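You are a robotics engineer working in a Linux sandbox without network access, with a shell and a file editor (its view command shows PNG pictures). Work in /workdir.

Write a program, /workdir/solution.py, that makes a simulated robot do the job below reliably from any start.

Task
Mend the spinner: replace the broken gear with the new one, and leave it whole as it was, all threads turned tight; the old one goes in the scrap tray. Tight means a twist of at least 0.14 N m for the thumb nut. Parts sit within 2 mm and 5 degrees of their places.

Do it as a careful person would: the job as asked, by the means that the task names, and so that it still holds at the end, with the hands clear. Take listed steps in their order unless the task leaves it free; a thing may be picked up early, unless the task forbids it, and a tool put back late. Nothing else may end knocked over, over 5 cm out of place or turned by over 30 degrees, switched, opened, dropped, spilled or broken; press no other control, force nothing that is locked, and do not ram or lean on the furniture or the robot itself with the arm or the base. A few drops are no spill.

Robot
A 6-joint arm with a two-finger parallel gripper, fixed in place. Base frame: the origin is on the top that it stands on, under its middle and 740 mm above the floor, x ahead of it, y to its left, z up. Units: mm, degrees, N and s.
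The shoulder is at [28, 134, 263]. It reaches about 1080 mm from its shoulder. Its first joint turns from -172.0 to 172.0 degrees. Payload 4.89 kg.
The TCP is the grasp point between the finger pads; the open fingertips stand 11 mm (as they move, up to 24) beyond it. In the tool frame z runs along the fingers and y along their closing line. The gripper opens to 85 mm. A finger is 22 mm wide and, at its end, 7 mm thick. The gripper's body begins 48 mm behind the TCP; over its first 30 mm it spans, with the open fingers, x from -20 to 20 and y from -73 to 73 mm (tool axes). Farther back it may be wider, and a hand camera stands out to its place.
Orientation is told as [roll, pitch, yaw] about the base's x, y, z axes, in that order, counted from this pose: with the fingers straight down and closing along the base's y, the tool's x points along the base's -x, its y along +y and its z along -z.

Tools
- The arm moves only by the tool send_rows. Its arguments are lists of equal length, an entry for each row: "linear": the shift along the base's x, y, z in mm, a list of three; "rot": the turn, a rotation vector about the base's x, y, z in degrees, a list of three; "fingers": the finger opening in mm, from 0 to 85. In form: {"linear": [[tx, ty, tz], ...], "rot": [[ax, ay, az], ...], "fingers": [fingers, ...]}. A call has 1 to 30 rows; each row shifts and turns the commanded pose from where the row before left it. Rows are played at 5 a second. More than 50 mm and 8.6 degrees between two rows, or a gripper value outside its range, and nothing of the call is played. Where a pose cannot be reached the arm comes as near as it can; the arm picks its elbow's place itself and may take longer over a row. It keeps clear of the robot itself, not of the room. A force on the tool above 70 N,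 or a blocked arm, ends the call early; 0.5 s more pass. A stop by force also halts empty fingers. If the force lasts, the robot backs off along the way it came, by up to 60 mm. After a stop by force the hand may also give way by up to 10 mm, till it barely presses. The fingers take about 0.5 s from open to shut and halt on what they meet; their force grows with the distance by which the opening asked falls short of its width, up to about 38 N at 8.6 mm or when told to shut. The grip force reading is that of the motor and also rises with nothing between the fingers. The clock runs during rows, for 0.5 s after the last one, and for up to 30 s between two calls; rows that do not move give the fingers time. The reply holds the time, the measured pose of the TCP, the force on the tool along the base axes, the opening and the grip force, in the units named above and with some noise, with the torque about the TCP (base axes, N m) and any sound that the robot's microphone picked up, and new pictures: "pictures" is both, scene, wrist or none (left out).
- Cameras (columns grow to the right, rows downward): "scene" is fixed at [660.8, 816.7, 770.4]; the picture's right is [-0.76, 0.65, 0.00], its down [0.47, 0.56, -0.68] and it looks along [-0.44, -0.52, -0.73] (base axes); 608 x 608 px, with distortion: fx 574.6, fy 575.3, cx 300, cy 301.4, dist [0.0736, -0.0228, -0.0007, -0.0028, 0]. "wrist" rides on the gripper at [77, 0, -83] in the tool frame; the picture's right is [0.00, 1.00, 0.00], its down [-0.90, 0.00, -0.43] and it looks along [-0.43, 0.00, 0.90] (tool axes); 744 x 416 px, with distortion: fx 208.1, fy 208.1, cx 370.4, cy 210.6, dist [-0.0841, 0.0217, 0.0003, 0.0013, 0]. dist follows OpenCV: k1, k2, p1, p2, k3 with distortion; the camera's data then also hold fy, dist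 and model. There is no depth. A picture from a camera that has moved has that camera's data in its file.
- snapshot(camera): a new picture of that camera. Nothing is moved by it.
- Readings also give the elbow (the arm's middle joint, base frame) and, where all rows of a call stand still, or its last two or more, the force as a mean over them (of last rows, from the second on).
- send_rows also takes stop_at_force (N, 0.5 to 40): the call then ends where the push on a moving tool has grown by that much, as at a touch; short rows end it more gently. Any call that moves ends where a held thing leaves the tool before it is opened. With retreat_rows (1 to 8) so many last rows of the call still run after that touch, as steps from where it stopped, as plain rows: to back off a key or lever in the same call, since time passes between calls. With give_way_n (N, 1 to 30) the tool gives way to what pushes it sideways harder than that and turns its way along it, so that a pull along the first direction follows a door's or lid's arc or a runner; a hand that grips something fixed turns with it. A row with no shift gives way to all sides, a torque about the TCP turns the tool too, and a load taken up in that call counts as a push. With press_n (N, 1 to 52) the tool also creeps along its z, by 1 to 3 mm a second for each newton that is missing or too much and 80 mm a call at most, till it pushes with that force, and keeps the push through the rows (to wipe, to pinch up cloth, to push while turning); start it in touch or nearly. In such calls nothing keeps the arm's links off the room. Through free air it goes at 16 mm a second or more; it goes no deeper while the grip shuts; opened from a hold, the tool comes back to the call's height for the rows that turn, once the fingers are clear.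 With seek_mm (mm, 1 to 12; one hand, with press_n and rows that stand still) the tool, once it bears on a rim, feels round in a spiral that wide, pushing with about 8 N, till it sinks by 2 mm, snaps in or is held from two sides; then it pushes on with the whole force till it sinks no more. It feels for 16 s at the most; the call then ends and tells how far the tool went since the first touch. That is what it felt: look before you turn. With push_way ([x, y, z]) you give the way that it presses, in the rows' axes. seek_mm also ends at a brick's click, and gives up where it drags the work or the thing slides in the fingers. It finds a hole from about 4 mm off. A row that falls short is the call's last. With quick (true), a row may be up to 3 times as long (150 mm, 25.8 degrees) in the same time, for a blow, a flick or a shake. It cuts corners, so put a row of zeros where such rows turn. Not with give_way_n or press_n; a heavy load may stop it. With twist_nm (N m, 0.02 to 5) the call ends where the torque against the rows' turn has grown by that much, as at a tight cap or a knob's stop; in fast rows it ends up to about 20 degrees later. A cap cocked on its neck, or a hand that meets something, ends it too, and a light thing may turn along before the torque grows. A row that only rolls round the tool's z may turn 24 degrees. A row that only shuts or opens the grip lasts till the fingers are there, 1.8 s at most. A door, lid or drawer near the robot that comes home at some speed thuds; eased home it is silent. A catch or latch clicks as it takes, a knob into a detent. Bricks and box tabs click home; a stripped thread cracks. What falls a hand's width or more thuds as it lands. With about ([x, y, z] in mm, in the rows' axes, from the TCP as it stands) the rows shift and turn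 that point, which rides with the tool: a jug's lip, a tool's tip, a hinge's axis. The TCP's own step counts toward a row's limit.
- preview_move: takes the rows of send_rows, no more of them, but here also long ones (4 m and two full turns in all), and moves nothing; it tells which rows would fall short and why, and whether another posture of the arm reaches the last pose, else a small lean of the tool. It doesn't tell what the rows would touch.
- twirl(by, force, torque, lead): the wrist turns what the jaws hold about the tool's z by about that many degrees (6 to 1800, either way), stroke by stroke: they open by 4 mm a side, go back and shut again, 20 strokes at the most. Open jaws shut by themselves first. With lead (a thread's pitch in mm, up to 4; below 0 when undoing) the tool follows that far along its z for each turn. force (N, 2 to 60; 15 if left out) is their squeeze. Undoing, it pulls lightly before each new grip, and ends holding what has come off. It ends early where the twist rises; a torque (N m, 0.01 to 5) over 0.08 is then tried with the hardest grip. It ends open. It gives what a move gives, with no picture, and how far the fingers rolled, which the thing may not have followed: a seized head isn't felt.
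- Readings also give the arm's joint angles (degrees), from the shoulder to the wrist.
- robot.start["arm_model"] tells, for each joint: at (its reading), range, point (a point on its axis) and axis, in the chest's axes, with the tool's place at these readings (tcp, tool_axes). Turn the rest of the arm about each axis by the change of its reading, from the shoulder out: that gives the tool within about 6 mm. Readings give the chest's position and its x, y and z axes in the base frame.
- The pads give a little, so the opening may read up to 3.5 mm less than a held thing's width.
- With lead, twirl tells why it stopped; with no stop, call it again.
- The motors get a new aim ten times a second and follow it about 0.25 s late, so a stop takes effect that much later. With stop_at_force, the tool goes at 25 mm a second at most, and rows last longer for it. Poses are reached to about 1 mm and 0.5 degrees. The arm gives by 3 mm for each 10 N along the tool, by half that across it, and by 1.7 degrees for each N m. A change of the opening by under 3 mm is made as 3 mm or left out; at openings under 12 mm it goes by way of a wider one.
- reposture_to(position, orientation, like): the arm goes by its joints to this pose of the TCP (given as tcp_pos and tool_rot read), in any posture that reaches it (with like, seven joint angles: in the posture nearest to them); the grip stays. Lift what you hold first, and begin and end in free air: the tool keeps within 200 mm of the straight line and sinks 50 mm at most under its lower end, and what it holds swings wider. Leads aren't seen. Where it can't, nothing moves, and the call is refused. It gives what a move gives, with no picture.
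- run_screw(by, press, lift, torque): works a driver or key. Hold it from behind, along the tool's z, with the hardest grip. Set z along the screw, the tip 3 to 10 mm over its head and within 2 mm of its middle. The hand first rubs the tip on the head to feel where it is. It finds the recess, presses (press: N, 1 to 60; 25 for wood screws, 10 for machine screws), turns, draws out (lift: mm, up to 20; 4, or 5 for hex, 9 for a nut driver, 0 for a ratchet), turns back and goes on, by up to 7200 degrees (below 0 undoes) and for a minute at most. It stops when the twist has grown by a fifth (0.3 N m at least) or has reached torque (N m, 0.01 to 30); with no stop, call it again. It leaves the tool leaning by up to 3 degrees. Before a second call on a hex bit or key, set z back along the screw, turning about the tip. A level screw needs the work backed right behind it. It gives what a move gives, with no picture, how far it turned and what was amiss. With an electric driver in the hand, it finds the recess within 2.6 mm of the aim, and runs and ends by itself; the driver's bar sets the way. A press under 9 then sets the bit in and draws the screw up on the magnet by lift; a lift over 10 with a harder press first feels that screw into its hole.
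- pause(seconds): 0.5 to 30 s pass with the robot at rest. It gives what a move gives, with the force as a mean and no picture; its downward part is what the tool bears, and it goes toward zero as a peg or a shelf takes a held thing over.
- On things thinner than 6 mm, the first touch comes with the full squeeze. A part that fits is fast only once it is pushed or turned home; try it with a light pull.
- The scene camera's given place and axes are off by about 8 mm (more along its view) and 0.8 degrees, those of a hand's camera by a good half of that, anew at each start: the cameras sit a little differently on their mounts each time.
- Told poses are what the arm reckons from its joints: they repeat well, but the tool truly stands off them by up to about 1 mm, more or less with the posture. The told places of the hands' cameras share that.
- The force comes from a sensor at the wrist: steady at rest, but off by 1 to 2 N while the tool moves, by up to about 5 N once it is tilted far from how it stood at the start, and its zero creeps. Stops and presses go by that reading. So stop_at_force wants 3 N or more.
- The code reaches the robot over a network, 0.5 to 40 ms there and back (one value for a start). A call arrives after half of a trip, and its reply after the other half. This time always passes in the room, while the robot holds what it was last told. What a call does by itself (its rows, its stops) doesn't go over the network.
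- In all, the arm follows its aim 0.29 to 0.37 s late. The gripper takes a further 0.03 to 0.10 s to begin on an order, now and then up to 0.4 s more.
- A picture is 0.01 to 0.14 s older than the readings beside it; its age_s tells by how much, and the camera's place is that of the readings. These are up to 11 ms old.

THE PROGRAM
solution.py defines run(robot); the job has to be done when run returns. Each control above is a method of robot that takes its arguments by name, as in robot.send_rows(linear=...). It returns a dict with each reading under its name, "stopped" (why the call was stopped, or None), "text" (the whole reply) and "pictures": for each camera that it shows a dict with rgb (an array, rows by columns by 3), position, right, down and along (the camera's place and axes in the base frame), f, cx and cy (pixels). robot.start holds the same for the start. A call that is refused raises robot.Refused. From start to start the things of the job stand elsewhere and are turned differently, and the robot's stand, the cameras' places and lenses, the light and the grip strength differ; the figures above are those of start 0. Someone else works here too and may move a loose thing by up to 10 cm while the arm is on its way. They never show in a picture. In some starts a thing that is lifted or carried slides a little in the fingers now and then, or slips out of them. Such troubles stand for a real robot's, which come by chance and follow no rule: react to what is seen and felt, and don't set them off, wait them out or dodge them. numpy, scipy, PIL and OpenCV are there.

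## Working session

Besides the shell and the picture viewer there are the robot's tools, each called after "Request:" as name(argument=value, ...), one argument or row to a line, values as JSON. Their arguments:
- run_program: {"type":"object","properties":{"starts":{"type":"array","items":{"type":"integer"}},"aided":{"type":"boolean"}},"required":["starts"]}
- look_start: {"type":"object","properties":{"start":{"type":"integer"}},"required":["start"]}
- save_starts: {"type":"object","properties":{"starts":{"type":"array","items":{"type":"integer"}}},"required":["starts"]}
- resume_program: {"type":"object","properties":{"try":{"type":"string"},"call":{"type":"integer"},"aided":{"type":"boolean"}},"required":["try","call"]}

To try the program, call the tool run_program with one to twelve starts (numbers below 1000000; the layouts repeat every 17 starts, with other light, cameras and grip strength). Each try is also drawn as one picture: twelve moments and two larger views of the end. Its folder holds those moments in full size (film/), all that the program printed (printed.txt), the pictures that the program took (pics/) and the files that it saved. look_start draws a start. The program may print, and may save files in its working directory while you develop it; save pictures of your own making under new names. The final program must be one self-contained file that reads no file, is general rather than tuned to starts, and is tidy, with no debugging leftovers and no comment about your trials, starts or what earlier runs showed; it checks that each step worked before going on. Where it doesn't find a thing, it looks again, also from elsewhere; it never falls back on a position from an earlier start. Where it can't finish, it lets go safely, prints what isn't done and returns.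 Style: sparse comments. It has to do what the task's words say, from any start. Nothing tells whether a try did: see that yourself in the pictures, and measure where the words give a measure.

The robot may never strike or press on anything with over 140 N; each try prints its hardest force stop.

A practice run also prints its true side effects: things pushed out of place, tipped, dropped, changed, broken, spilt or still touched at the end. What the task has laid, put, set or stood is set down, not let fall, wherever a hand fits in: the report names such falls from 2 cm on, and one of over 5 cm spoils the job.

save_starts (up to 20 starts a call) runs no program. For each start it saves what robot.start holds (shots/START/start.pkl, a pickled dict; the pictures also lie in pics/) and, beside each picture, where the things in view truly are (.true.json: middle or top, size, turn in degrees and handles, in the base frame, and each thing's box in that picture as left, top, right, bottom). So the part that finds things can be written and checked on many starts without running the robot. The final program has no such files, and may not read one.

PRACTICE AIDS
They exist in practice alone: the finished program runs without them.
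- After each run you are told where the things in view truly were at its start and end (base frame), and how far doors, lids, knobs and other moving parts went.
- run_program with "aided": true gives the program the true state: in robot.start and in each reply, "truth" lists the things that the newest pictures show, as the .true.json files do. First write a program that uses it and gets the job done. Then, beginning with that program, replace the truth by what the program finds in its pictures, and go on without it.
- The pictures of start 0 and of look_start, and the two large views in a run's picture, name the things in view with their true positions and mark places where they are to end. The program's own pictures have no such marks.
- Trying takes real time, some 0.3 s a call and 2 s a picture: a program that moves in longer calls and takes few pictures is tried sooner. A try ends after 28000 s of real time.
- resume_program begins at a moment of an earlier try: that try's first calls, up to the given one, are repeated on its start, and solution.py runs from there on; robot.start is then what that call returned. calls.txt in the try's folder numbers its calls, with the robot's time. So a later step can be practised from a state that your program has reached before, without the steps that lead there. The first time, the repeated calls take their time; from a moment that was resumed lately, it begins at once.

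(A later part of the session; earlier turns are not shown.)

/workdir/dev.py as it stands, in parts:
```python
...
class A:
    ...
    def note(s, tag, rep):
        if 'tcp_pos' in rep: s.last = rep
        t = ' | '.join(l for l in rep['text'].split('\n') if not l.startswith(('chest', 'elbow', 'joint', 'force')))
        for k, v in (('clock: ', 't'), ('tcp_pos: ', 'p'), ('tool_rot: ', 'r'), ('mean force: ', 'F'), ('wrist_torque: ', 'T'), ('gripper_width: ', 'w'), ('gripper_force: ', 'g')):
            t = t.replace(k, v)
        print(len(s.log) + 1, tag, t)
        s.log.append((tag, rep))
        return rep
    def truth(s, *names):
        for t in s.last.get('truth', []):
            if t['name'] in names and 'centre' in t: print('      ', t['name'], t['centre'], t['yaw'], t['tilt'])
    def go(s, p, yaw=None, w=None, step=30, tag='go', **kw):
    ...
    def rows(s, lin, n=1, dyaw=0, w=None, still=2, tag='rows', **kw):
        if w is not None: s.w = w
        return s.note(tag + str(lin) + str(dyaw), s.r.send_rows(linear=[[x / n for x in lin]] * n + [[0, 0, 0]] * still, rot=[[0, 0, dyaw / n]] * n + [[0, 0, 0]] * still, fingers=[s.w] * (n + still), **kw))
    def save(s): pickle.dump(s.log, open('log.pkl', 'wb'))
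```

```bash
cd /workdir; cat runs/007*/printed.txt | sed 's/the force on the tool changed.*/FORCE/' | head -62; tail -1 runs/007*/calls.txt
```

```text
1 go[133.5 548.   96. ] t474.3 | p[133.1, 548.5, 96.2] | r[0.0, -0.1, 89.9] | F[-0.18, -0.02, 0.29] | T[0.0, -0.01, 0.0] | w25.2 | g37.5
2 rows[0, 0, -16]0 t475.9 | p[133.0, 548.3, 91.7] | r[0.0, -0.1, 89.9] | T[0.02, -0.05, -0.01] | w25.2 | g38.0 | stopped in row 5: FORCE
3 rows[0, 0, 0]0 t477.1 | p[133.0, 548.3, 91.7] | r[0.0, -0.1, 89.9] | F[-0.44, -0.21, 1.48] | T[-0.01, -0.06, 0.0] | w25.2 | g37.8
        [133.0, 549.0, 71.0] 16.0 1
4 rows[0, 0, 4.299999999999997]0 t478.7 | p[133.0, 548.3, 95.5] | r[0.0, -0.1, 89.9] | F[0.38, -0.31, -0.16] | T[0.04, 0.06, -0.01] | w25.2 | g37.9
5 go[132. 548.  96.] t480.0 | p[132.3, 547.4, 96.3] | r[0.0, -0.1, 89.9] | F[0.07, -0.37, -0.13] | T[0.04, 0.01, -0.01] | w25.2 | g37.5
6 rows[0, 0, -16]0 t481.5 | p[132.2, 547.5, 91.5] | r[0.0, -0.1, 89.9] | T[0.02, -0.06, 0.0] | w25.2 | g37.4 | stopped in row 5: FORCE
7 rows[0, 0, 0]0 t482.7 | p[132.2, 547.5, 91.5] | r[0.0, -0.1, 89.9] | F[-0.32, -0.31, 0.86] | T[0.05, -0.06, 0.01] | w25.2 | g37.7
        [133.0, 548.0, 71.0] 16.0 1
8 rows[0, 0, 4.5]0 t484.3 | p[132.3, 547.5, 96.1] | r[0.0, -0.1, 89.9] | F[0.1, -0.42, -0.73] | T[0.06, 0.04, -0.01] | w25.2 | g37.1
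9 go[131. 548.  96.] t485.6 | p[131.3, 548.2, 95.8] | r[-0.4, 0.2, 90.4] | F[0.03, -0.54, -0.43] | T[0.06, 0.02, 0.0] | w25.2 | g37.8
10 rows[0, 0, -16]0 t487.3 | p[130.9, 548.2, 90.9] | r[-0.3, 0.2, 90.4] | T[-0.04, 0.04, 0.0] | w25.2 | g38.3 | stopped in row 6: FORCE
11 rows[0, 0, 0]0 t488.5 | p[131.0, 548.2, 91.0] | r[-0.3, 0.2, 90.4] | F[-0.62, 0.04, 0.67] | T[-0.04, 0.05, 0.01] | w25.2 | g37.9
        [132.0, 549.0, 71.0] 16.0 2
12 rows[0, 0, 5.0]0 t490.1 | p[131.2, 548.3, 96.1] | r[-0.4, 0.2, 90.4] | F[-0.43, 0.19, -0.25] | T[-0.04, -0.06, -0.01] | w25.2 | g37.3
13 go[130.  549.5  96. ] t491.4 | p[129.8, 549.5, 95.8] | r[0.3, 0.2, 89.9] | F[-0.14, -0.94, -0.39] | T[0.12, -0.02, 0.0] | w25.2 | g38.1
14 rows[0, 0, -16]0 t492.9 | p[129.8, 549.5, 91.0] | r[0.3, 0.3, 89.9] | T[0.0, 0.02, 0.0] | w25.2 | g37.6 | stopped in row 5: FORCE
15 rows[0, 0, 0]0 t494.1 | p[129.7, 549.5, 90.9] | r[0.3, 0.3, 89.9] | F[0.13, -0.86, 0.56] | T[0.04, 0.02, 0.0] | w25.2 | g37.4
        [130.0, 550.0, 71.0] 16.0 1
16 rows[0, 0, 5.099999999999994]0 t495.8 | p[129.7, 549.4, 95.9] | r[0.3, 0.2, 89.9] | F[-0.33, -0.23, -0.59] | T[0.03, -0.02, -0.01] | w25.2 | g37.7
17 go[130 548  96] t500.4 | p[129.9, 547.7, 95.6] | r[0.2, 0.0, -131.6] | F[-0.13, -0.09, 0.02] | T[0.01, 0.01, 0.0] | w25.2 | g37.6
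18 go[130 548  96] t501.6 | p[129.9, 547.5, 96.6] | r[-0.3, 0.0, -131.1] | F[-0.27, -0.14, -0.35] | T[0.03, -0.03, -0.02] | w25.2 | g38.0
19 rows[0, 0, -16]0 t503.9 | p[129.7, 548.3, 85.9] | r[-0.3, 0.0, -131.1] | T[0.05, 0.02, 0.0] | w25.2 | g37.8 | stopped in row 9: FORCE
20 rows[0, 0, 0]0 t505.2 | p[129.7, 548.3, 85.9] | r[-0.3, 0.0, -131.1] | F[0.28, -0.27, 0.88] | T[0.03, -0.01, -0.01] | w25.2 | g37.9
        [130.0, 548.0, 65.0] 155.0 0
21 stroke t512.6 | p[129.8, 548.4, 85.0] | r[-0.3, 0.1, -91.1] | T[0.05, -0.03, 0.03] | w25.2 | g38.2
22 rows[0, 0, 0]0 t513.8 | p[129.8, 548.3, 85.0] | r[-0.3, 0.1, -91.1] | F[-2.57, 1.28, 3.46] | T[0.05, -0.05, 0.02] | w25.2 | g37.8
        [130.0, 548.0, 65.0] -166.0 0
23 rows[0, 0, 2.5]0 t515.0 | p[129.7, 548.4, 85.0] | r[-0.2, 0.0, -91.0] | F[-0.02, 0.44, -1.9] | T[0.1, -0.05, -0.03] | w25.2 | g37.4
24 rows[0, 0, -2.5]0 t516.3 | p[129.8, 548.3, 85.0] | r[-0.3, 0.1, -90.9] | F[-3.11, 0.72, 2.43] | T[0.05, -0.04, -0.02] | w25.2 | g37.4
25 back t520.1 | p[129.9, 547.8, 83.3] | r[-0.1, 0.0, -131.2] | T[0.05, -0.05, -0.02] | w36.5 | g0.0
26 stroke t527.9 | p[129.7, 548.1, 82.3] | r[-0.2, 0.1, -91.2] | T[-0.01, -0.03, 0.02] | w25.9 | g37.8
27 rows[0, 0, 0]0 t529.1 | p[129.7, 548.1, 82.3] | r[-0.2, 0.1, -91.2] | F[-1.21, -1.53, 6.64] | T[0.03, -0.06, 0.01] | w25.9 | g37.9
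        [130.0, 548.0, 64.0] -126.0 0
28 rows[0, 0, 2.5]0 t531.2 | p[129.7, 548.1, 82.3] | r[-0.2, 0.1, -91.1] | F[-0.32, 0.4, 0.83] | T[0.03, -0.07, -0.02] | w25.9 | g37.6
29 rows[0, 0, -2.5]0 t533.3 | p[129.7, 548.1, 82.3] | r[-0.2, 0.0, -91.0] | F[-0.67, -0.83, 1.66] | T[-0.01, -0.07, 0.0] | w25.9 | g38.0
30 back t537.1 | p[129.5, 548.1, 81.3] | r[0.0, 0.0, -131.2] | T[-0.08, 0.06, -0.01] | w36.5 | g0.0
31 stroke t543.1 | p[129.8, 547.9, 80.4] | r[0.0, 0.0, -91.2] | T[0.01, -0.06, 0.04] | w25.7 | g38.0
32 rows[0, 0, 0]0 t544.3 | p[129.8, 547.9, 80.4] | r[0.0, 0.0, -91.3] | F[-0.84, -1.69, 5.62] | T[-0.01, -0.02, 0.01] | w25.7 | g37.6
        [130.0, 548.0, 63.0] -85.0 0
33 back t548.6 | p[129.6, 548.1, 78.4] | r[-0.4, -0.2, -131.3] | T[-0.11, -0.05, -0.01] | w36.5 | g0.0
34 stroke t555.2 | p[129.7, 548.0, 77.5] | r[-0.1, -0.2, -91.3] | T[-0.09, 0.0, 0.01] | w25.2 | g37.7
35 rows[0, 0, 0]0 t556.4 | p[129.7, 548.0, 77.5] | r[-0.1, -0.2, -91.4] | F[-0.14, -0.36, 3.44] | T[-0.1, 0.01, 0.02] | w25.2 | g37.8
        [130.0, 548.0, 62.0] -46.0 0
36 back t560.4 | p[129.7, 547.8, 76.1] | r[-0.2, -0.1, -131.2] | T[-0.03, -0.02, 0.01] | w36.0 | g0.1
37 stroke t566.6 | p[129.8, 547.8, 75.3] | r[-0.1, -0.1, -91.7] | T[0.03, 0.03, 0.01] | w25.7 | g37.4
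38 rows[0, 0, 0]0 t567.8 | p[129.8, 547.8, 75.3] | r[-0.1, -0.1, -91.7] | F[-1.0, -1.19, 5.95] | T[0.04, 0.02, 0.03] | w25.7 | g37.4
        [130.0, 548.0, 61.0] -6.0 0
39 back t572.0 | p[129.7, 548.0, 73.8] | r[-0.1, 0.0, -131.4] | T[0.13, -0.05, -0.01] | w36.5 | g0.1
40 stroke t579.9 | p[129.6, 547.9, 72.9] | r[-0.1, -0.1, -91.6] | T[0.01, -0.03, -0.01] | w25.7 | g37.6
41 rows[0, 0, 0]0 t581.1 | p[129.6, 547.9, 72.9] | r[-0.1, -0.1, -91.6] | F[-0.64, -1.49, 5.73] | T[-0.03, 0.0, -0.02] | w25.7 | g37.7
        [130.0, 548.0, 60.0] 34.0 0
42 back t585.4 | p[129.5, 548.0, 71.3] | r[-0.4, -0.4, -131.3] | T[0.02, -0.1, 0.01] | w36.5 | g0.1
43 stroke t590.1 | p[129.9, 548.2, 70.8] | r[0.0, -0.2, 0.2] | T[0.02, -0.04, -0.2] | w24.7 | g38.0 | stopped in row 19: the torque grew by the amount asked; the commanded pose is now the measured one
44 rows[0, 0, 0]0 t591.4 | p[129.9, 548.2, 70.8] | r[0.0, -0.2, 0.3] | F[-0.06, -0.19, 0.57] | T[0.04, -0.03, -0.2] | w24.7 | g37.6
        [130.0, 548.0, 59.0] 165.0 0
45 rows[0, 0, 0]-2 t593.0 | p[129.9, 548.1, 70.8] | r[0.0, -0.2, -1.0] | F[-0.32, -0.28, 0.73] | T[0.0, -0.05, 0.2] | w24.7 | g38.0
46 rows[0, 0, 0]-2 t594.6 | p[129.9, 548.1, 70.8] | r[0.0, -0.2, -3.0] | F[-0.52, -0.39, 0.47] | T[0.01, -0.07, 0.18] | w24.7 | g37.6
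47 rows[0, 0, 0]-2 t596.2 | p[129.9, 548.1, 70.8] | r[0.0, -0.2, -4.9] | F[-0.09, -0.62, 0.55] | T[0.07, -0.03, 0.17] | w24.7 | g38.0
48 rows[0, 0, 0]-2 t597.8 | p[129.9, 548.1, 70.8] | r[0.1, -0.2, -6.8] | F[-0.25, -1.21, 0.28] | T[0.15, -0.05, 0.17] | w24.7 | g37.7
49 rows[0, 0, 0]-2 t599.5 | p[129.9, 548.1, 70.8] | r[0.1, -0.2, -9.1] | F[-0.24, -0.55, 0.28] | T[0.07, -0.05, 0.22] | w24.7 | g37.5
50 rows[0, 0, 0]-2 t601.1 | p[129.9, 548.1, 70.8] | r[0.2, -0.2, -10.9] | F[-0.44, -0.62, 0.05] | T[0.08, -0.08, 0.2] | w24.7 | g37.5
192 602.3 s send_rows
```

```bash
cd /workdir; cat > body.py <<'EOF'

def run(robot):
    a = A(robot); a.w = 10
    N = 'thumb nut'; B = 'broken gear'; G = 'new gear'; C = 'crank gear'; W = 'colour wheel'
    Z = [0, 0, 0]
    def nut(y=603):
        for t in a.last['truth']:
            if t['name'] == N and abs(t['centre'][1] - y) < 20: print('       ', t['centre'], t['yaw'], t['tilt'])
    def curve(step, n, lim=0.7):
        out = []
        for k in range(n):
            r = robot.send_rows(linear=[Z], rot=[[0, 0, step]], fingers=[10]); a.last = r
            out.append((r['tool_rot'][2], r['wrist_torque'][2]))
            if 'sound' in r['text'] or 'crack' in r['text']: print(r['text'])
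            if abs(r['wrist_torque'][2]) > lim: break
        print('curve', out)
    curve(4, 20); curve(-4, 26)
    a.rows(Z, pictures='wrist'); nut(548)
    a.rows(Z, w=40)
    a.rows([0, 0, 40], n=2)
    a.go([245, 623, 110], 76, w=40)
    a.go([245, 623, 27], 76)
    a.rows(Z, w=10)
    a.rows([0, 0, 76], n=4)
    for dx, dy in ((2.5, 0), (0, -2.0), (-1.2, 1.2)):
        a.go([130 + dx, 603 + dy, 96], 90)
        a.rows([0, 0, -16], n=10, still=0, stop_at_force=4)
        a.note('seek', robot.send_rows(linear=[Z] * 2, rot=[Z] * 2, fingers=[10] * 2, press_n=8, seek_mm=4, pictures='wrist')); nut()
        a.rows([0, 0, 98 - a.last['tcp_pos'][2]], n=6, stop_at_force=10)
    a.go([130, 603, 96], 90)
    a.rows([0, 0, -16], n=10, still=0, stop_at_force=4)
    a.note('seek', robot.send_rows(linear=[Z] * 2, rot=[Z] * 2, fingers=[10] * 2, press_n=8, seek_mm=4, pictures='wrist')); nut()
    for k in range(4):
        r = a.note('twirl', robot.twirl(by=1800, force=30, lead=1.0, torque=0.2))
        a.rows(Z, w=r['gripper_width'], pictures='wrist'); nut()
        if r['stopped']: break
    a.rows(Z, w=10)
    curve(-3, 40)
    a.rows(Z, pictures='wrist'); nut()
    a.save()
EOF
cat dev.py body.py > solution.py
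```

```text
(no output)
```

Request:
resume_program(
  try="007_start0",
  call=192,
  aided=true,
)

```text
start 0: the program ran to its end; ended at 880 s after 116 calls; force stops 0; side effects: spinner nut2 is still touched; picture: runs/008_start0/film.png
truly, at the start (base frame, mm): crank gear middle [130.0, 475.0, 33.0], turned 90.0 degrees; new gear middle [277.0, 539.0, 19.0], turned -7.0 degrees; colour wheel middle [130.0, 603.0, 33.0], turned 90.0 degrees; thumb nut middle [130.0, 475.0, 59.0], turned 90.0 degrees; thumb nut middle [130.0, 548.0, 59.0], turned 90.0 degrees; thumb nut middle [130.0, 603.0, 59.0], turned 90.0 degrees; broken gear middle [130.0, 548.0, 33.0], turned 90.0 degrees; scrap tray top [299.0, 256.0, 4.0], turned -174.0 degrees; scrap tray middle [299.0, 256.0, 15.0], turned -174.0 degrees
truly, at the end (base frame, mm): crank gear middle [130.0, 475.0, 33.0], turned 89.0 degrees; new gear middle [130.0, 548.0, 33.0], turned 0.0 degrees; colour wheel middle [130.0, 602.0, 33.0], turned 89.0 degrees; thumb nut middle [130.0, 475.0, 59.0], turned 90.0 degrees; thumb nut middle [130.0, 548.0, 59.0], turned 153.0 degrees; thumb nut middle [130.0, 603.0, 59.0], turned 77.0 degrees; broken gear middle [299.0, 257.0, 23.0], turned 89.0 degrees; scrap tray top [299.0, 256.0, 4.0], turned -174.0 degrees; leaflet middle [-86.0, 438.0, 133.0], turned 84.0 degrees; scrap tray middle [299.0, 256.0, 15.0], turned -174.0 degrees
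| T[0.02, 0.02, 0.03] | w25.2 | g37.6 | stopped in row 8: the force on the tool changed by as much as was asked; the commanded pose now lies on the row's line, as far along as the tool got
22 seek t690.1 | p[129.6, 603.0, 86.0] | r[-0.3, -0.5, 89.9] | F[-0.95, -1.51, 7.73] | T[0.07, -0.03, -0.01] | w25.2 | g37.6 | the tool went since the first touch: [-0.1, -0.3, -0.2] | stopped in row 2: it sank and bears again, or is held from two sides; the commanded pose is now the measured one
        [130.0, 603.0, 65.0] 76.0 0
23 twirl t753.4 | p[129.7, 602.8, 82.1] | r[-0.1, -0.4, -81.4] | F[-0.27, -0.25, 0.52] | T[-0.01, -0.04, 0.01] | w38.4 | g0.1 | fingers rolled: 1070.0 | strokes: 7
24 rows[0, 0, 0]0 t754.6 | p[129.7, 602.8, 82.1] | r[-0.1, -0.4, -81.4] | F[-0.27, -0.19, 0.52] | T[0.01, -0.02, 0.01] | w38.4 | g0.1
        [130.0, 603.0, 62.0] 84.0 0
25 twirl t815.7 | p[130.7, 601.4, 78.4] | r[-0.4, -0.1, -81.2] | F[-0.85, 0.74, 0.01] | T[-0.07, -0.08, 0.0] | w37.9 | g0.1 | fingers rolled: 900.0 | strokes: 6
26 rows[0, 0, 0]0 t816.9 | p[130.7, 601.4, 78.4] | r[-0.4, -0.1, -81.2] | F[-0.64, 0.44, 0.04] | T[-0.08, -0.09, 0.01] | w37.9 | g0.0
        [130.0, 603.0, 60.0] -96.0 0
27 twirl t842.1 | p[129.9, 602.8, 77.5] | r[-0.1, 0.3, -21.6] | F[0.15, -0.3, 0.21] | T[0.04, 0.05, 0.01] | w37.9 | g0.1 | fingers rolled: 131.0 | strokes: 3 | stopped: the twist at the wrist rose to the torque asked for
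28 rows[0, 0, 0]0 t843.4 | p[129.9, 602.8, 77.5] | r[-0.1, 0.3, -21.6] | F[0.17, -0.4, 0.45] | T[0.05, 0.03, -0.01] | w37.9 | g0.0
        [130.0, 603.0, 59.0] 83.0 0
29 rows[0, 0, 0]0 t844.8 | p[129.9, 602.8, 77.7] | r[-0.1, 0.3, -21.6] | F[0.26, -0.5, 0.78] | T[0.05, 0.07, 0.03] | w25.2 | g37.5
curve [(-24.3, 0.23), (-27.1, 0.22), (-29.8, 0.36), (-32.6, 0.46), (-36.0, 0.35), (-39.2, 0.28), (-42.0, 0.28), (-45.0, 0.2), (-48.3, 0.15), (-51.2, 0.1), (-54.4, 0.1), (-57.0, 0.2), (-59.7, 0.34), (-62.8, 0.42), (-65.7, 0.38), (-68.9, 0.32), (-71.8, 0.25), (-75.3, 0.2), (-78.3, 0.15), (-81.2, 0.11), (-84.3, 0.12), (-87.2, 0.21), (-89.8, 0.36), (-92.8, 0.43), (-95.7, 0.36), (-98.8, 0.32), (-102.2, 0.26), (-104.4, 0.23), (-104.6, 0.22), (-104.7, 0.17), (-105.0, 0.12), (-105.4, 0.09), (-105.6, 0.08), (-105.8, 0.04), (-106.1, 0.0), (-106.1, -0.04), (-106.3, -0.01), (-106.3, -0.01), (-106.7, -0.02), (-107.3, -0.01)]
30 rows[0, 0, 0]0 t879.8 | p[130.6, 601.4, 76.3] | r[-4.1, 0.4, -107.3] | F[-44.44, 18.9, -5.77] | T[0.15, 0.16, -0.03] | w26.4 | g37.4
        [130.0, 603.0, 59.0] 77.0 0
```

```bash
cd /workdir; cat runs/008*/printed.txt | sed 's/the force on the tool changed.*/FORCE/' | head -42; tail -1 runs/008*/calls.txt
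```

```text
curve [(-7.9, -0.27), (-3.8, -0.25), (0.4, -0.2), (4.2, -0.16), (8.3, -0.12), (12.4, -0.09), (16.7, -0.04), (20.7, -0.02), (24.5, -0.04), (28.5, -0.03), (32.4, -0.05), (36.7, -0.03), (40.6, -0.01), (44.5, -0.02), (48.5, -0.02), (52.4, -0.03), (56.8, -0.02), (60.6, -0.04), (64.6, -0.01), (68.5, -0.04)]
curve [(64.6, 0.03), (60.7, 0.04), (56.7, 0.04), (52.6, 0.01), (48.7, 0.03), (44.6, 0.03), (40.7, 0.04), (36.7, 0.01), (32.6, 0.03), (28.8, 0.03), (24.9, 0.03), (21.0, 0.02), (16.7, 0.03), (12.7, 0.06), (8.8, 0.11), (5.1, 0.15), (1.0, 0.18), (-2.8, 0.21), (-6.7, 0.23), (-10.8, 0.25), (-14.6, 0.39), (-18.7, 0.39), (-22.9, 0.32), (-26.9, 0.26), (-31.1, 0.17), (-35.3, 0.09)]
1 rows[0, 0, 0]0 t641.3 | p[129.6, 548.2, 70.6] | r[0.0, -0.1, -35.3] | F[-0.67, 0.27, 0.71] | T[-0.06, -0.07, 0.07] | w25.7 | g37.3
        [130.0, 548.0, 59.0] 153.0 0
2 rows[0, 0, 0]0 t642.7 | p[129.6, 548.2, 70.6] | r[0.0, -0.1, -35.3] | F[-0.67, 0.21, 0.66] | T[-0.05, -0.06, -0.01] | w40.1 | g0.1
3 rows[0, 0, 40]0 t644.2 | p[129.8, 548.3, 110.9] | r[0.0, -0.1, -35.3] | F[-0.43, -0.42, -0.17] | T[0.06, -0.04, -0.02] | w40.1 | g0.0
4 go[245 623 110] t648.0 | p[244.8, 621.8, 109.3] | r[-0.1, 0.1, 76.0] | F[-0.05, -0.34, 0.15] | T[0.07, -0.03, -0.01] | w40.1 | g0.1
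5 go[245 623  27] t649.6 | p[244.7, 623.4, 27.1] | r[0.2, -0.4, 76.0] | F[-0.17, -0.01, 0.45] | T[0.01, -0.01, 0.0] | w40.1 | g0.0
6 rows[0, 0, 0]0 t651.0 | p[244.7, 623.4, 27.3] | r[0.2, -0.4, 76.0] | F[-0.33, -0.14, 0.87] | T[0.02, -0.03, 0.0] | w25.9 | g38.0
7 rows[0, 0, 76]0 t652.9 | p[244.9, 623.9, 103.1] | r[0.2, -0.4, 76.0] | F[0.03, 0.01, -0.54] | T[-0.04, 0.05, -0.01] | w25.9 | g37.9
8 go[132.5 603.   96. ] t654.7 | p[132.3, 602.3, 95.8] | r[-0.4, 0.2, 90.1] | F[-0.07, 0.2, -0.49] | T[-0.01, 0.1, 0.0] | w25.9 | g38.1
9 rows[0, 0, -16]0 t656.3 | p[132.7, 602.3, 91.4] | r[-0.4, 0.2, 90.1] | T[0.03, 0.04, 0.0] | w25.9 | g37.3 | stopped in row 6: FORCE
10 seek t660.7 | p[129.7, 603.5, 85.8] | r[0.0, 0.1, 90.1] | F[-0.95, -1.08, 6.5] | T[-0.03, 0.02, -0.01] | w25.9 | g37.5 | the tool went since the first touch: [-2.9, 0.8, -5.6] | stopped in row 2: it sank and bears again, or is held from two sides; the commanded pose is now the measured one
        [130.0, 603.0, 65.0] 90.0 0
11 rows[0, 0, 12.200000000000003]0 t662.9 | p[129.7, 603.4, 97.6] | r[0.0, 0.1, 90.1] | F[-0.02, 0.0, -0.13] | T[-0.02, 0.01, -0.02] | w25.7 | g37.8
12 go[130. 601.  96.] t664.1 | p[129.7, 600.5, 96.5] | r[0.0, 0.1, 90.1] | F[-0.27, 0.11, -0.34] | T[-0.04, -0.02, 0.0] | w25.7 | g38.3
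13 rows[0, 0, -16]0 t665.6 | p[130.0, 600.3, 91.3] | r[0.0, 0.0, 90.1] | T[0.03, -0.06, 0.0] | w25.7 | g37.8 | stopped in row 5: FORCE
14 seek t668.9 | p[129.7, 602.9, 85.8] | r[0.0, -0.3, 90.2] | F[-0.75, -0.42, 5.74] | T[0.02, -0.09, 0.01] | w25.7 | g37.5 | the tool went since the first touch: [-0.1, 2.2, -5.6] | stopped in row 2: it sank and bears again, or is held from two sides; the commanded pose is now the measured one
        [130.0, 603.0, 65.0] 79.0 0
15 rows[0, 0, 12.200000000000003]0 t671.1 | p[129.4, 603.0, 97.8] | r[0.0, -0.3, 90.1] | F[-0.44, -0.16, -0.79] | T[0.02, -0.04, -0.01] | w25.7 | g37.9
16 go[128.8 604.2  96. ] t672.4 | p[129.4, 604.3, 96.2] | r[0.0, -0.3, 90.1] | F[-0.38, -0.28, -0.27] | T[0.04, -0.03, 0.0] | w25.7 | g38.0
17 rows[0, 0, -16]0 t674.0 | p[129.4, 604.3, 90.7] | r[0.0, -0.2, 90.1] | T[-0.03, -0.02, -0.01] | w25.7 | g37.9 | stopped in row 6: FORCE
18 seek t679.6 | p[129.6, 603.3, 85.9] | r[0.4, -0.1, 90.3] | F[-0.95, -1.29, 7.21] | T[0.11, -0.03, -0.01] | w25.2 | g37.5 | the tool went since the first touch: [0.2, -0.7, -4.3] | stopped in row 2: it sank and bears again, or is held from two sides; the commanded pose is now the measured one
        [130.0, 603.0, 65.0] 77.0 0
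19 rows[0, 0, 12.099999999999994]0 t681.9 | p[129.7, 603.2, 97.4] | r[0.4, 0.0, 90.3] | F[0.0, -0.28, 0.33] | T[0.07, 0.01, -0.02] | w25.2 | g37.8
20 go[130 603  96] t683.1 | p[130.4, 602.9, 96.2] | r[0.0, 0.4, 89.8] | F[-0.13, 0.1, -0.04] | T[0.0, -0.01, -0.01] | w25.2 | g37.9
21 rows[0, 0, -16]0 t685.3 | p[129.7, 603.3, 86.1] | r[0.1, 0.3, 89.8] | T[0.02, 0.02, 0.03] | w25.2 | g37.6 | stopped in row 8: FORCE
22 seek t690.1 | p[129.6, 603.0, 86.0] | r[-0.3, -0.5, 89.9] | F[-0.95, -1.51, 7.73] | T[0.07, -0.03, -0.01] | w25.2 | g37.6 | the tool went since the first touch: [-0.1, -0.3, -0.2] | stopped in row 2: it sank and bears again, or is held from two sides; the commanded pose is now the measured one
        [130.0, 603.0, 65.0] 76.0 0
23 twirl t753.4 | p[129.7, 602.8, 82.1] | r[-0.1, -0.4, -81.4] | F[-0.27, -0.25, 0.52] | T[-0.01, -0.04, 0.01] | w38.4 | g0.1 | fingers rolled: 1070.0 | strokes: 7
24 rows[0, 0, 0]0 t754.6 | p[129.7, 602.8, 82.1] | r[-0.1, -0.4, -81.4] | F[-0.27, -0.19, 0.52] | T[0.01, -0.02, 0.01] | w38.4 | g0.1
        [130.0, 603.0, 62.0] 84.0 0
25 twirl t815.7 | p[130.7, 601.4, 78.4] | r[-0.4, -0.1, -81.2] | F[-0.85, 0.74, 0.01] | T[-0.07, -0.08, 0.0] | w37.9 | g0.1 | fingers rolled: 900.0 | strokes: 6
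26 rows[0, 0, 0]0 t816.9 | p[130.7, 601.4, 78.4] | r[-0.4, -0.1, -81.2] | F[-0.64, 0.44, 0.04] | T[-0.08, -0.09, 0.01] | w37.9 | g0.0
        [130.0, 603.0, 60.0] -96.0 0
27 twirl t842.1 | p[129.9, 602.8, 77.5] | r[-0.1, 0.3, -21.6] | F[0.15, -0.3, 0.21] | T[0.04, 0.05, 0.01] | w37.9 | g0.1 | fingers rolled: 131.0 | strokes: 3 | stopped: the twist at the wrist rose to the torque asked for
28 rows[0, 0, 0]0 t843.4 | p[129.9, 602.8, 77.5] | r[-0.1, 0.3, -21.6] | F[0.17, -0.4, 0.45] | T[0.05, 0.03, -0.01] | w37.9 | g0.0
        [130.0, 603.0, 59.0] 83.0 0
29 rows[0, 0, 0]0 t844.8 | p[129.9, 602.8, 77.7] | r[-0.1, 0.3, -21.6] | F[0.26, -0.5, 0.78] | T[0.05, 0.07, 0.03] | w25.2 | g37.5
curve [(-24.3, 0.23), (-27.1, 0.22), (-29.8, 0.36), (-32.6, 0.46), (-36.0, 0.35), (-39.2, 0.28), (-42.0, 0.28), (-45.0, 0.2), (-48.3, 0.15), (-51.2, 0.1), (-54.4, 0.1), (-57.0, 0.2), (-59.7, 0.34), (-62.8, 0.42), (-65.7, 0.38), (-68.9, 0.32), (-71.8, 0.25), (-75.3, 0.2), (-78.3, 0.15), (-81.2, 0.11), (-84.3, 0.12), (-87.2, 0.21), (-89.8, 0.36), (-92.8, 0.43), (-95.7, 0.36), (-98.8, 0.32), (-102.2, 0.26), (-104.4, 0.23), (-104.6, 0.22), (-104.7, 0.17), (-105.0, 0.12), (-105.4, 0.09), (-105.6, 0.08), (-105.8, 0.04), (-106.1, 0.0), (-106.1, -0.04), (-106.3, -0.01), (-106.3, -0.01), (-106.7, -0.02), (-107.3, -0.01)]
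30 rows[0, 0, 0]0 t879.8 | p[130.6, 601.4, 76.3] | r[-4.1, 0.4, -107.3] | F[-44.44, 18.9, -5.77] | T[0.15, 0.16, -0.03] | w26.4 | g37.4
        [130.0, 603.0, 59.0] 77.0 0
308 879.8 s send_rows
```

```bash
cd /workdir; cat > vis0.py <<'EOF'
import numpy as np, cv2, json, pickle, glob
from scipy.spatial.transform import Rotation as Ro
from scipy.optimize import least_squares
np.set_printoptions(precision=3, suppress=True, linewidth=200)
def load(path):
    d = json.load(open(path.replace('.png', '.json')))
    d['rgb'] = cv2.imread(path)[:, :, ::-1].copy()
    return d
def pose(p, cal=np.zeros(6)):
    R = np.column_stack([p['right'], p['down'], p['along']]).astype(float)
    U, _, V = np.linalg.svd(R); R = U @ V
    return R @ Ro.from_rotvec(cal[3:], degrees=True).as_matrix(), np.array(p['position']) + R @ cal[:3]
def proj(p, X, cal=np.zeros(6)):
    R, c = pose(p, cal)
    q = (np.asarray(X, float) - c) @ R
    x, y = q[..., 0] / q[..., 2], q[..., 1] / q[..., 2]
    k1, k2, p1, p2, k3 = p['dist']; r2 = x * x + y * y
    s = 1 + r2 * (k1 + r2 * (k2 + r2 * k3))
    return np.stack([p['cx'] + p['f'] * (x * s + 2 * p1 * x * y + p2 * (r2 + 2 * x * x)), p['cy'] + p['fy'] * (y * s + p1 * (r2 + 2 * y * y) + 2 * p2 * x * y)], -1)
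def top(p, c, z, half, res, cal=np.zeros(6)):
    g = np.arange(-half, half + 1e-6, res)
    X = np.stack(list(np.meshgrid(c[0] + g, c[1] - g)) + [np.full((len(g), len(g)), z)], -1)
    uv = proj(p, X, cal).astype(np.float32)
    return cv2.remap(p['rgb'], uv[..., 0], uv[..., 1], cv2.INTER_CUBIC)
EOF
python3 - <<'EOF'
from vis0 import *
for f in ['002_start0','004_start0']:
    L=pickle.load(open(f'runs/{f}/log.pkl','rb'))
    for t,d in L:
        if 'wrist' in d.get('pictures',{}):
            R=Ro.from_euler('xyz',d['tool_rot'],degrees=True).as_matrix()@np.diag([-1,1,-1]); w=d['pictures']['wrist']
            print(R.T@(w['position']-d['tcp_pos']),R.T@w['right'],R.T@w['along'],w['age_s'])
ims=[]
for n in ['001','002','004','011','012']:
    p=load(f'runs/002_start0/pics/{n}_wrist.png')
    ims.append(np.hstack([top(p,c,66,22,.2) for c in [(130,475),(130,548),(130,603)]]))
im=np.vstack(ims)
for i in range(5):
    for j in range(3): cv2.drawMarker(im,(110+221*j,110+221*i),(255,0,0))
cv2.imwrite('pics/a.png',im[:,:,::-1])
EOF
```

```text
[ 76.756  -0.388 -82.433] [ 0.001  1.    -0.   ] [-0.43   0.     0.903] 0.03
[ 76.844  -0.456 -82.467] [ 0.  1. -0.] [-0.43   0.     0.903] 0.029
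[ 76.045  -0.124 -82.468] [0.002 1.    0.001] [-0.429  0.     0.903] 0.041
[ 75.956   0.079 -82.633] [0.001 1.    0.001] [-0.429 -0.     0.903] 0.041
[ 76.644  -0.556 -82.765] [ 0.  1. -0.] [-0.43   0.     0.903] 0.042
[ 76.647  -0.677 -82.765] [ 0.001  1.    -0.001] [-0.43   0.001  0.903] 0.041
[ 76.845  -0.376 -82.265] [ 0.001  1.    -0.001] [-0.43   0.001  0.903] 0.04
[ 76.555  -0.446 -82.336] [ 0.001  1.    -0.002] [-0.43   0.002  0.903] 0.026
[ 77.537   0.252 -82.484] [0.002 1.    0.   ] [-0.431  0.     0.902] 0.027
[ 76.758  -0.777 -82.737] [ 0.     1.    -0.002] [-0.429  0.002  0.903] 0.04
[ 76.758  -0.878 -82.438] [ 0.001  1.    -0.002] [-0.43   0.002  0.903] 0.033
[ 76.758  -0.878 -82.438] [ 0.     1.    -0.001] [-0.429  0.001  0.903] 0.053
[ 76.756  -0.786 -82.53 ] [-0.     1.    -0.001] [-0.43   0.001  0.903] 0.048
[ 76.856  -0.711 -82.737] [ 0.002  1.    -0.002] [-0.429  0.002  0.903] 0.036
[ 76.856  -0.667 -82.739] [ 0.002  1.    -0.   ] [-0.429  0.001  0.903] 0.035
[ 76.656  -0.467 -82.637] [ 0.002  1.    -0.   ] [-0.429  0.001  0.903] 0.036
[ 76.801  -0.378 -82.502] [ 0.     1.    -0.001] [-0.43   0.001  0.903] 0.039
[ 76.745  -0.633 -82.764] [ 0.002  1.    -0.002] [-0.429  0.002  0.903] 0.038
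[ 77.349   0.305 -82.267] [ 0.001  1.    -0.   ] [-0.431  0.001  0.902] 0.037
```

View /workdir/pics/a.png

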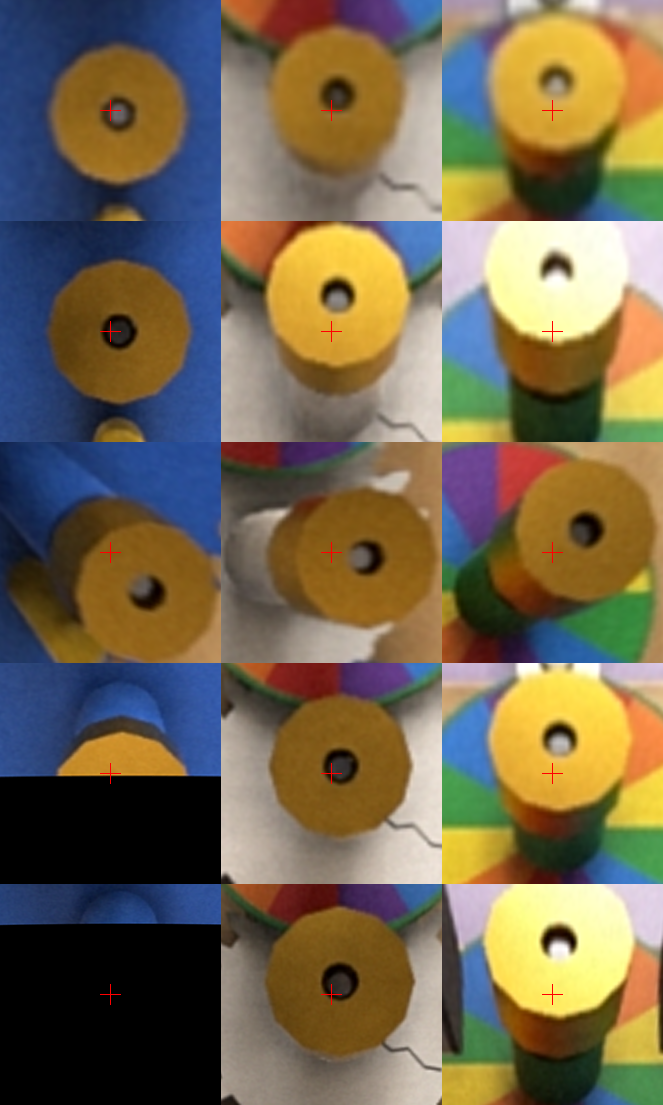

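```bash
cd /workdir; cat > body.py <<'EOF'

def run(robot):
    a = A(robot)
    N = 'thumb nut'; B = 'broken gear'; G = 'new gear'; C = 'crank gear'; W = 'colour wheel'; T = 'scrap tray'
    Z = [0, 0, 0]
    known = {}
    def get(n):
        for t in a.last.get('truth', []):
            if 'centre' in t: known[t['name']] = np.array(t['centre'][:2])
        return known.get(n)
    m = get(B); u = get(W) - get(C); u = u / np.linalg.norm(u); v = np.array([-u[1], u[0]])
    psi = np.degrees(np.arctan2(u[1], u[0]))
    def look(xy, z, yaw, back=20, **kw):
        d = np.array([np.cos(np.radians(yaw)), np.sin(np.radians(yaw))])
        r = a.go(list(xy + (77 - back) * d) + [z], yaw, step=45, pictures=kw.pop('pictures', 'wrist'), **kw); get(G); a.truth(G, T)
    p = a.last['tcp_pos']
    a.go([p[0], p[1], max(p[2], 330)], None)
    look(m - 60 * v - 120 * u, 330, psi, back=20, pictures='both')
    look(m - 10 * u, 190, psi)
    look(m - 10 * u, 125, psi, back=35)
    look(m - 10 * u, 125, psi + 90, back=0)
    look(m - 10 * u, 125, psi - 90, back=20)
    look(m, 125, psi, back=77)
    if get(T) is not None: look(get(T), 160, psi)
    look(get(G), 125, psi, w=36)
    a.go(list(get(G)) + [80], psi, pictures='wrist'); a.truth(G)
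    a.go(list(get(G)) + [44], psi)
    a.rows(Z, w=10, pictures='wrist'); a.truth(G)
    g = get(G)
    for q in (g, m - 130 * v, g, m - 130 * v + 50 * u, g):
        r = a.go(list(q) + [125], psi, pictures='wrist'); a.truth(G)
        if r['stopped'] or r['gripper_width'] < 15:
            a.rows(Z, still=5, pictures='both'); a.truth(G)
            look(get(G), 125, psi, w=36)
            break
    a.save()
EOF
cat dev.py body.py > solution.py
```

```text
(no output)
```

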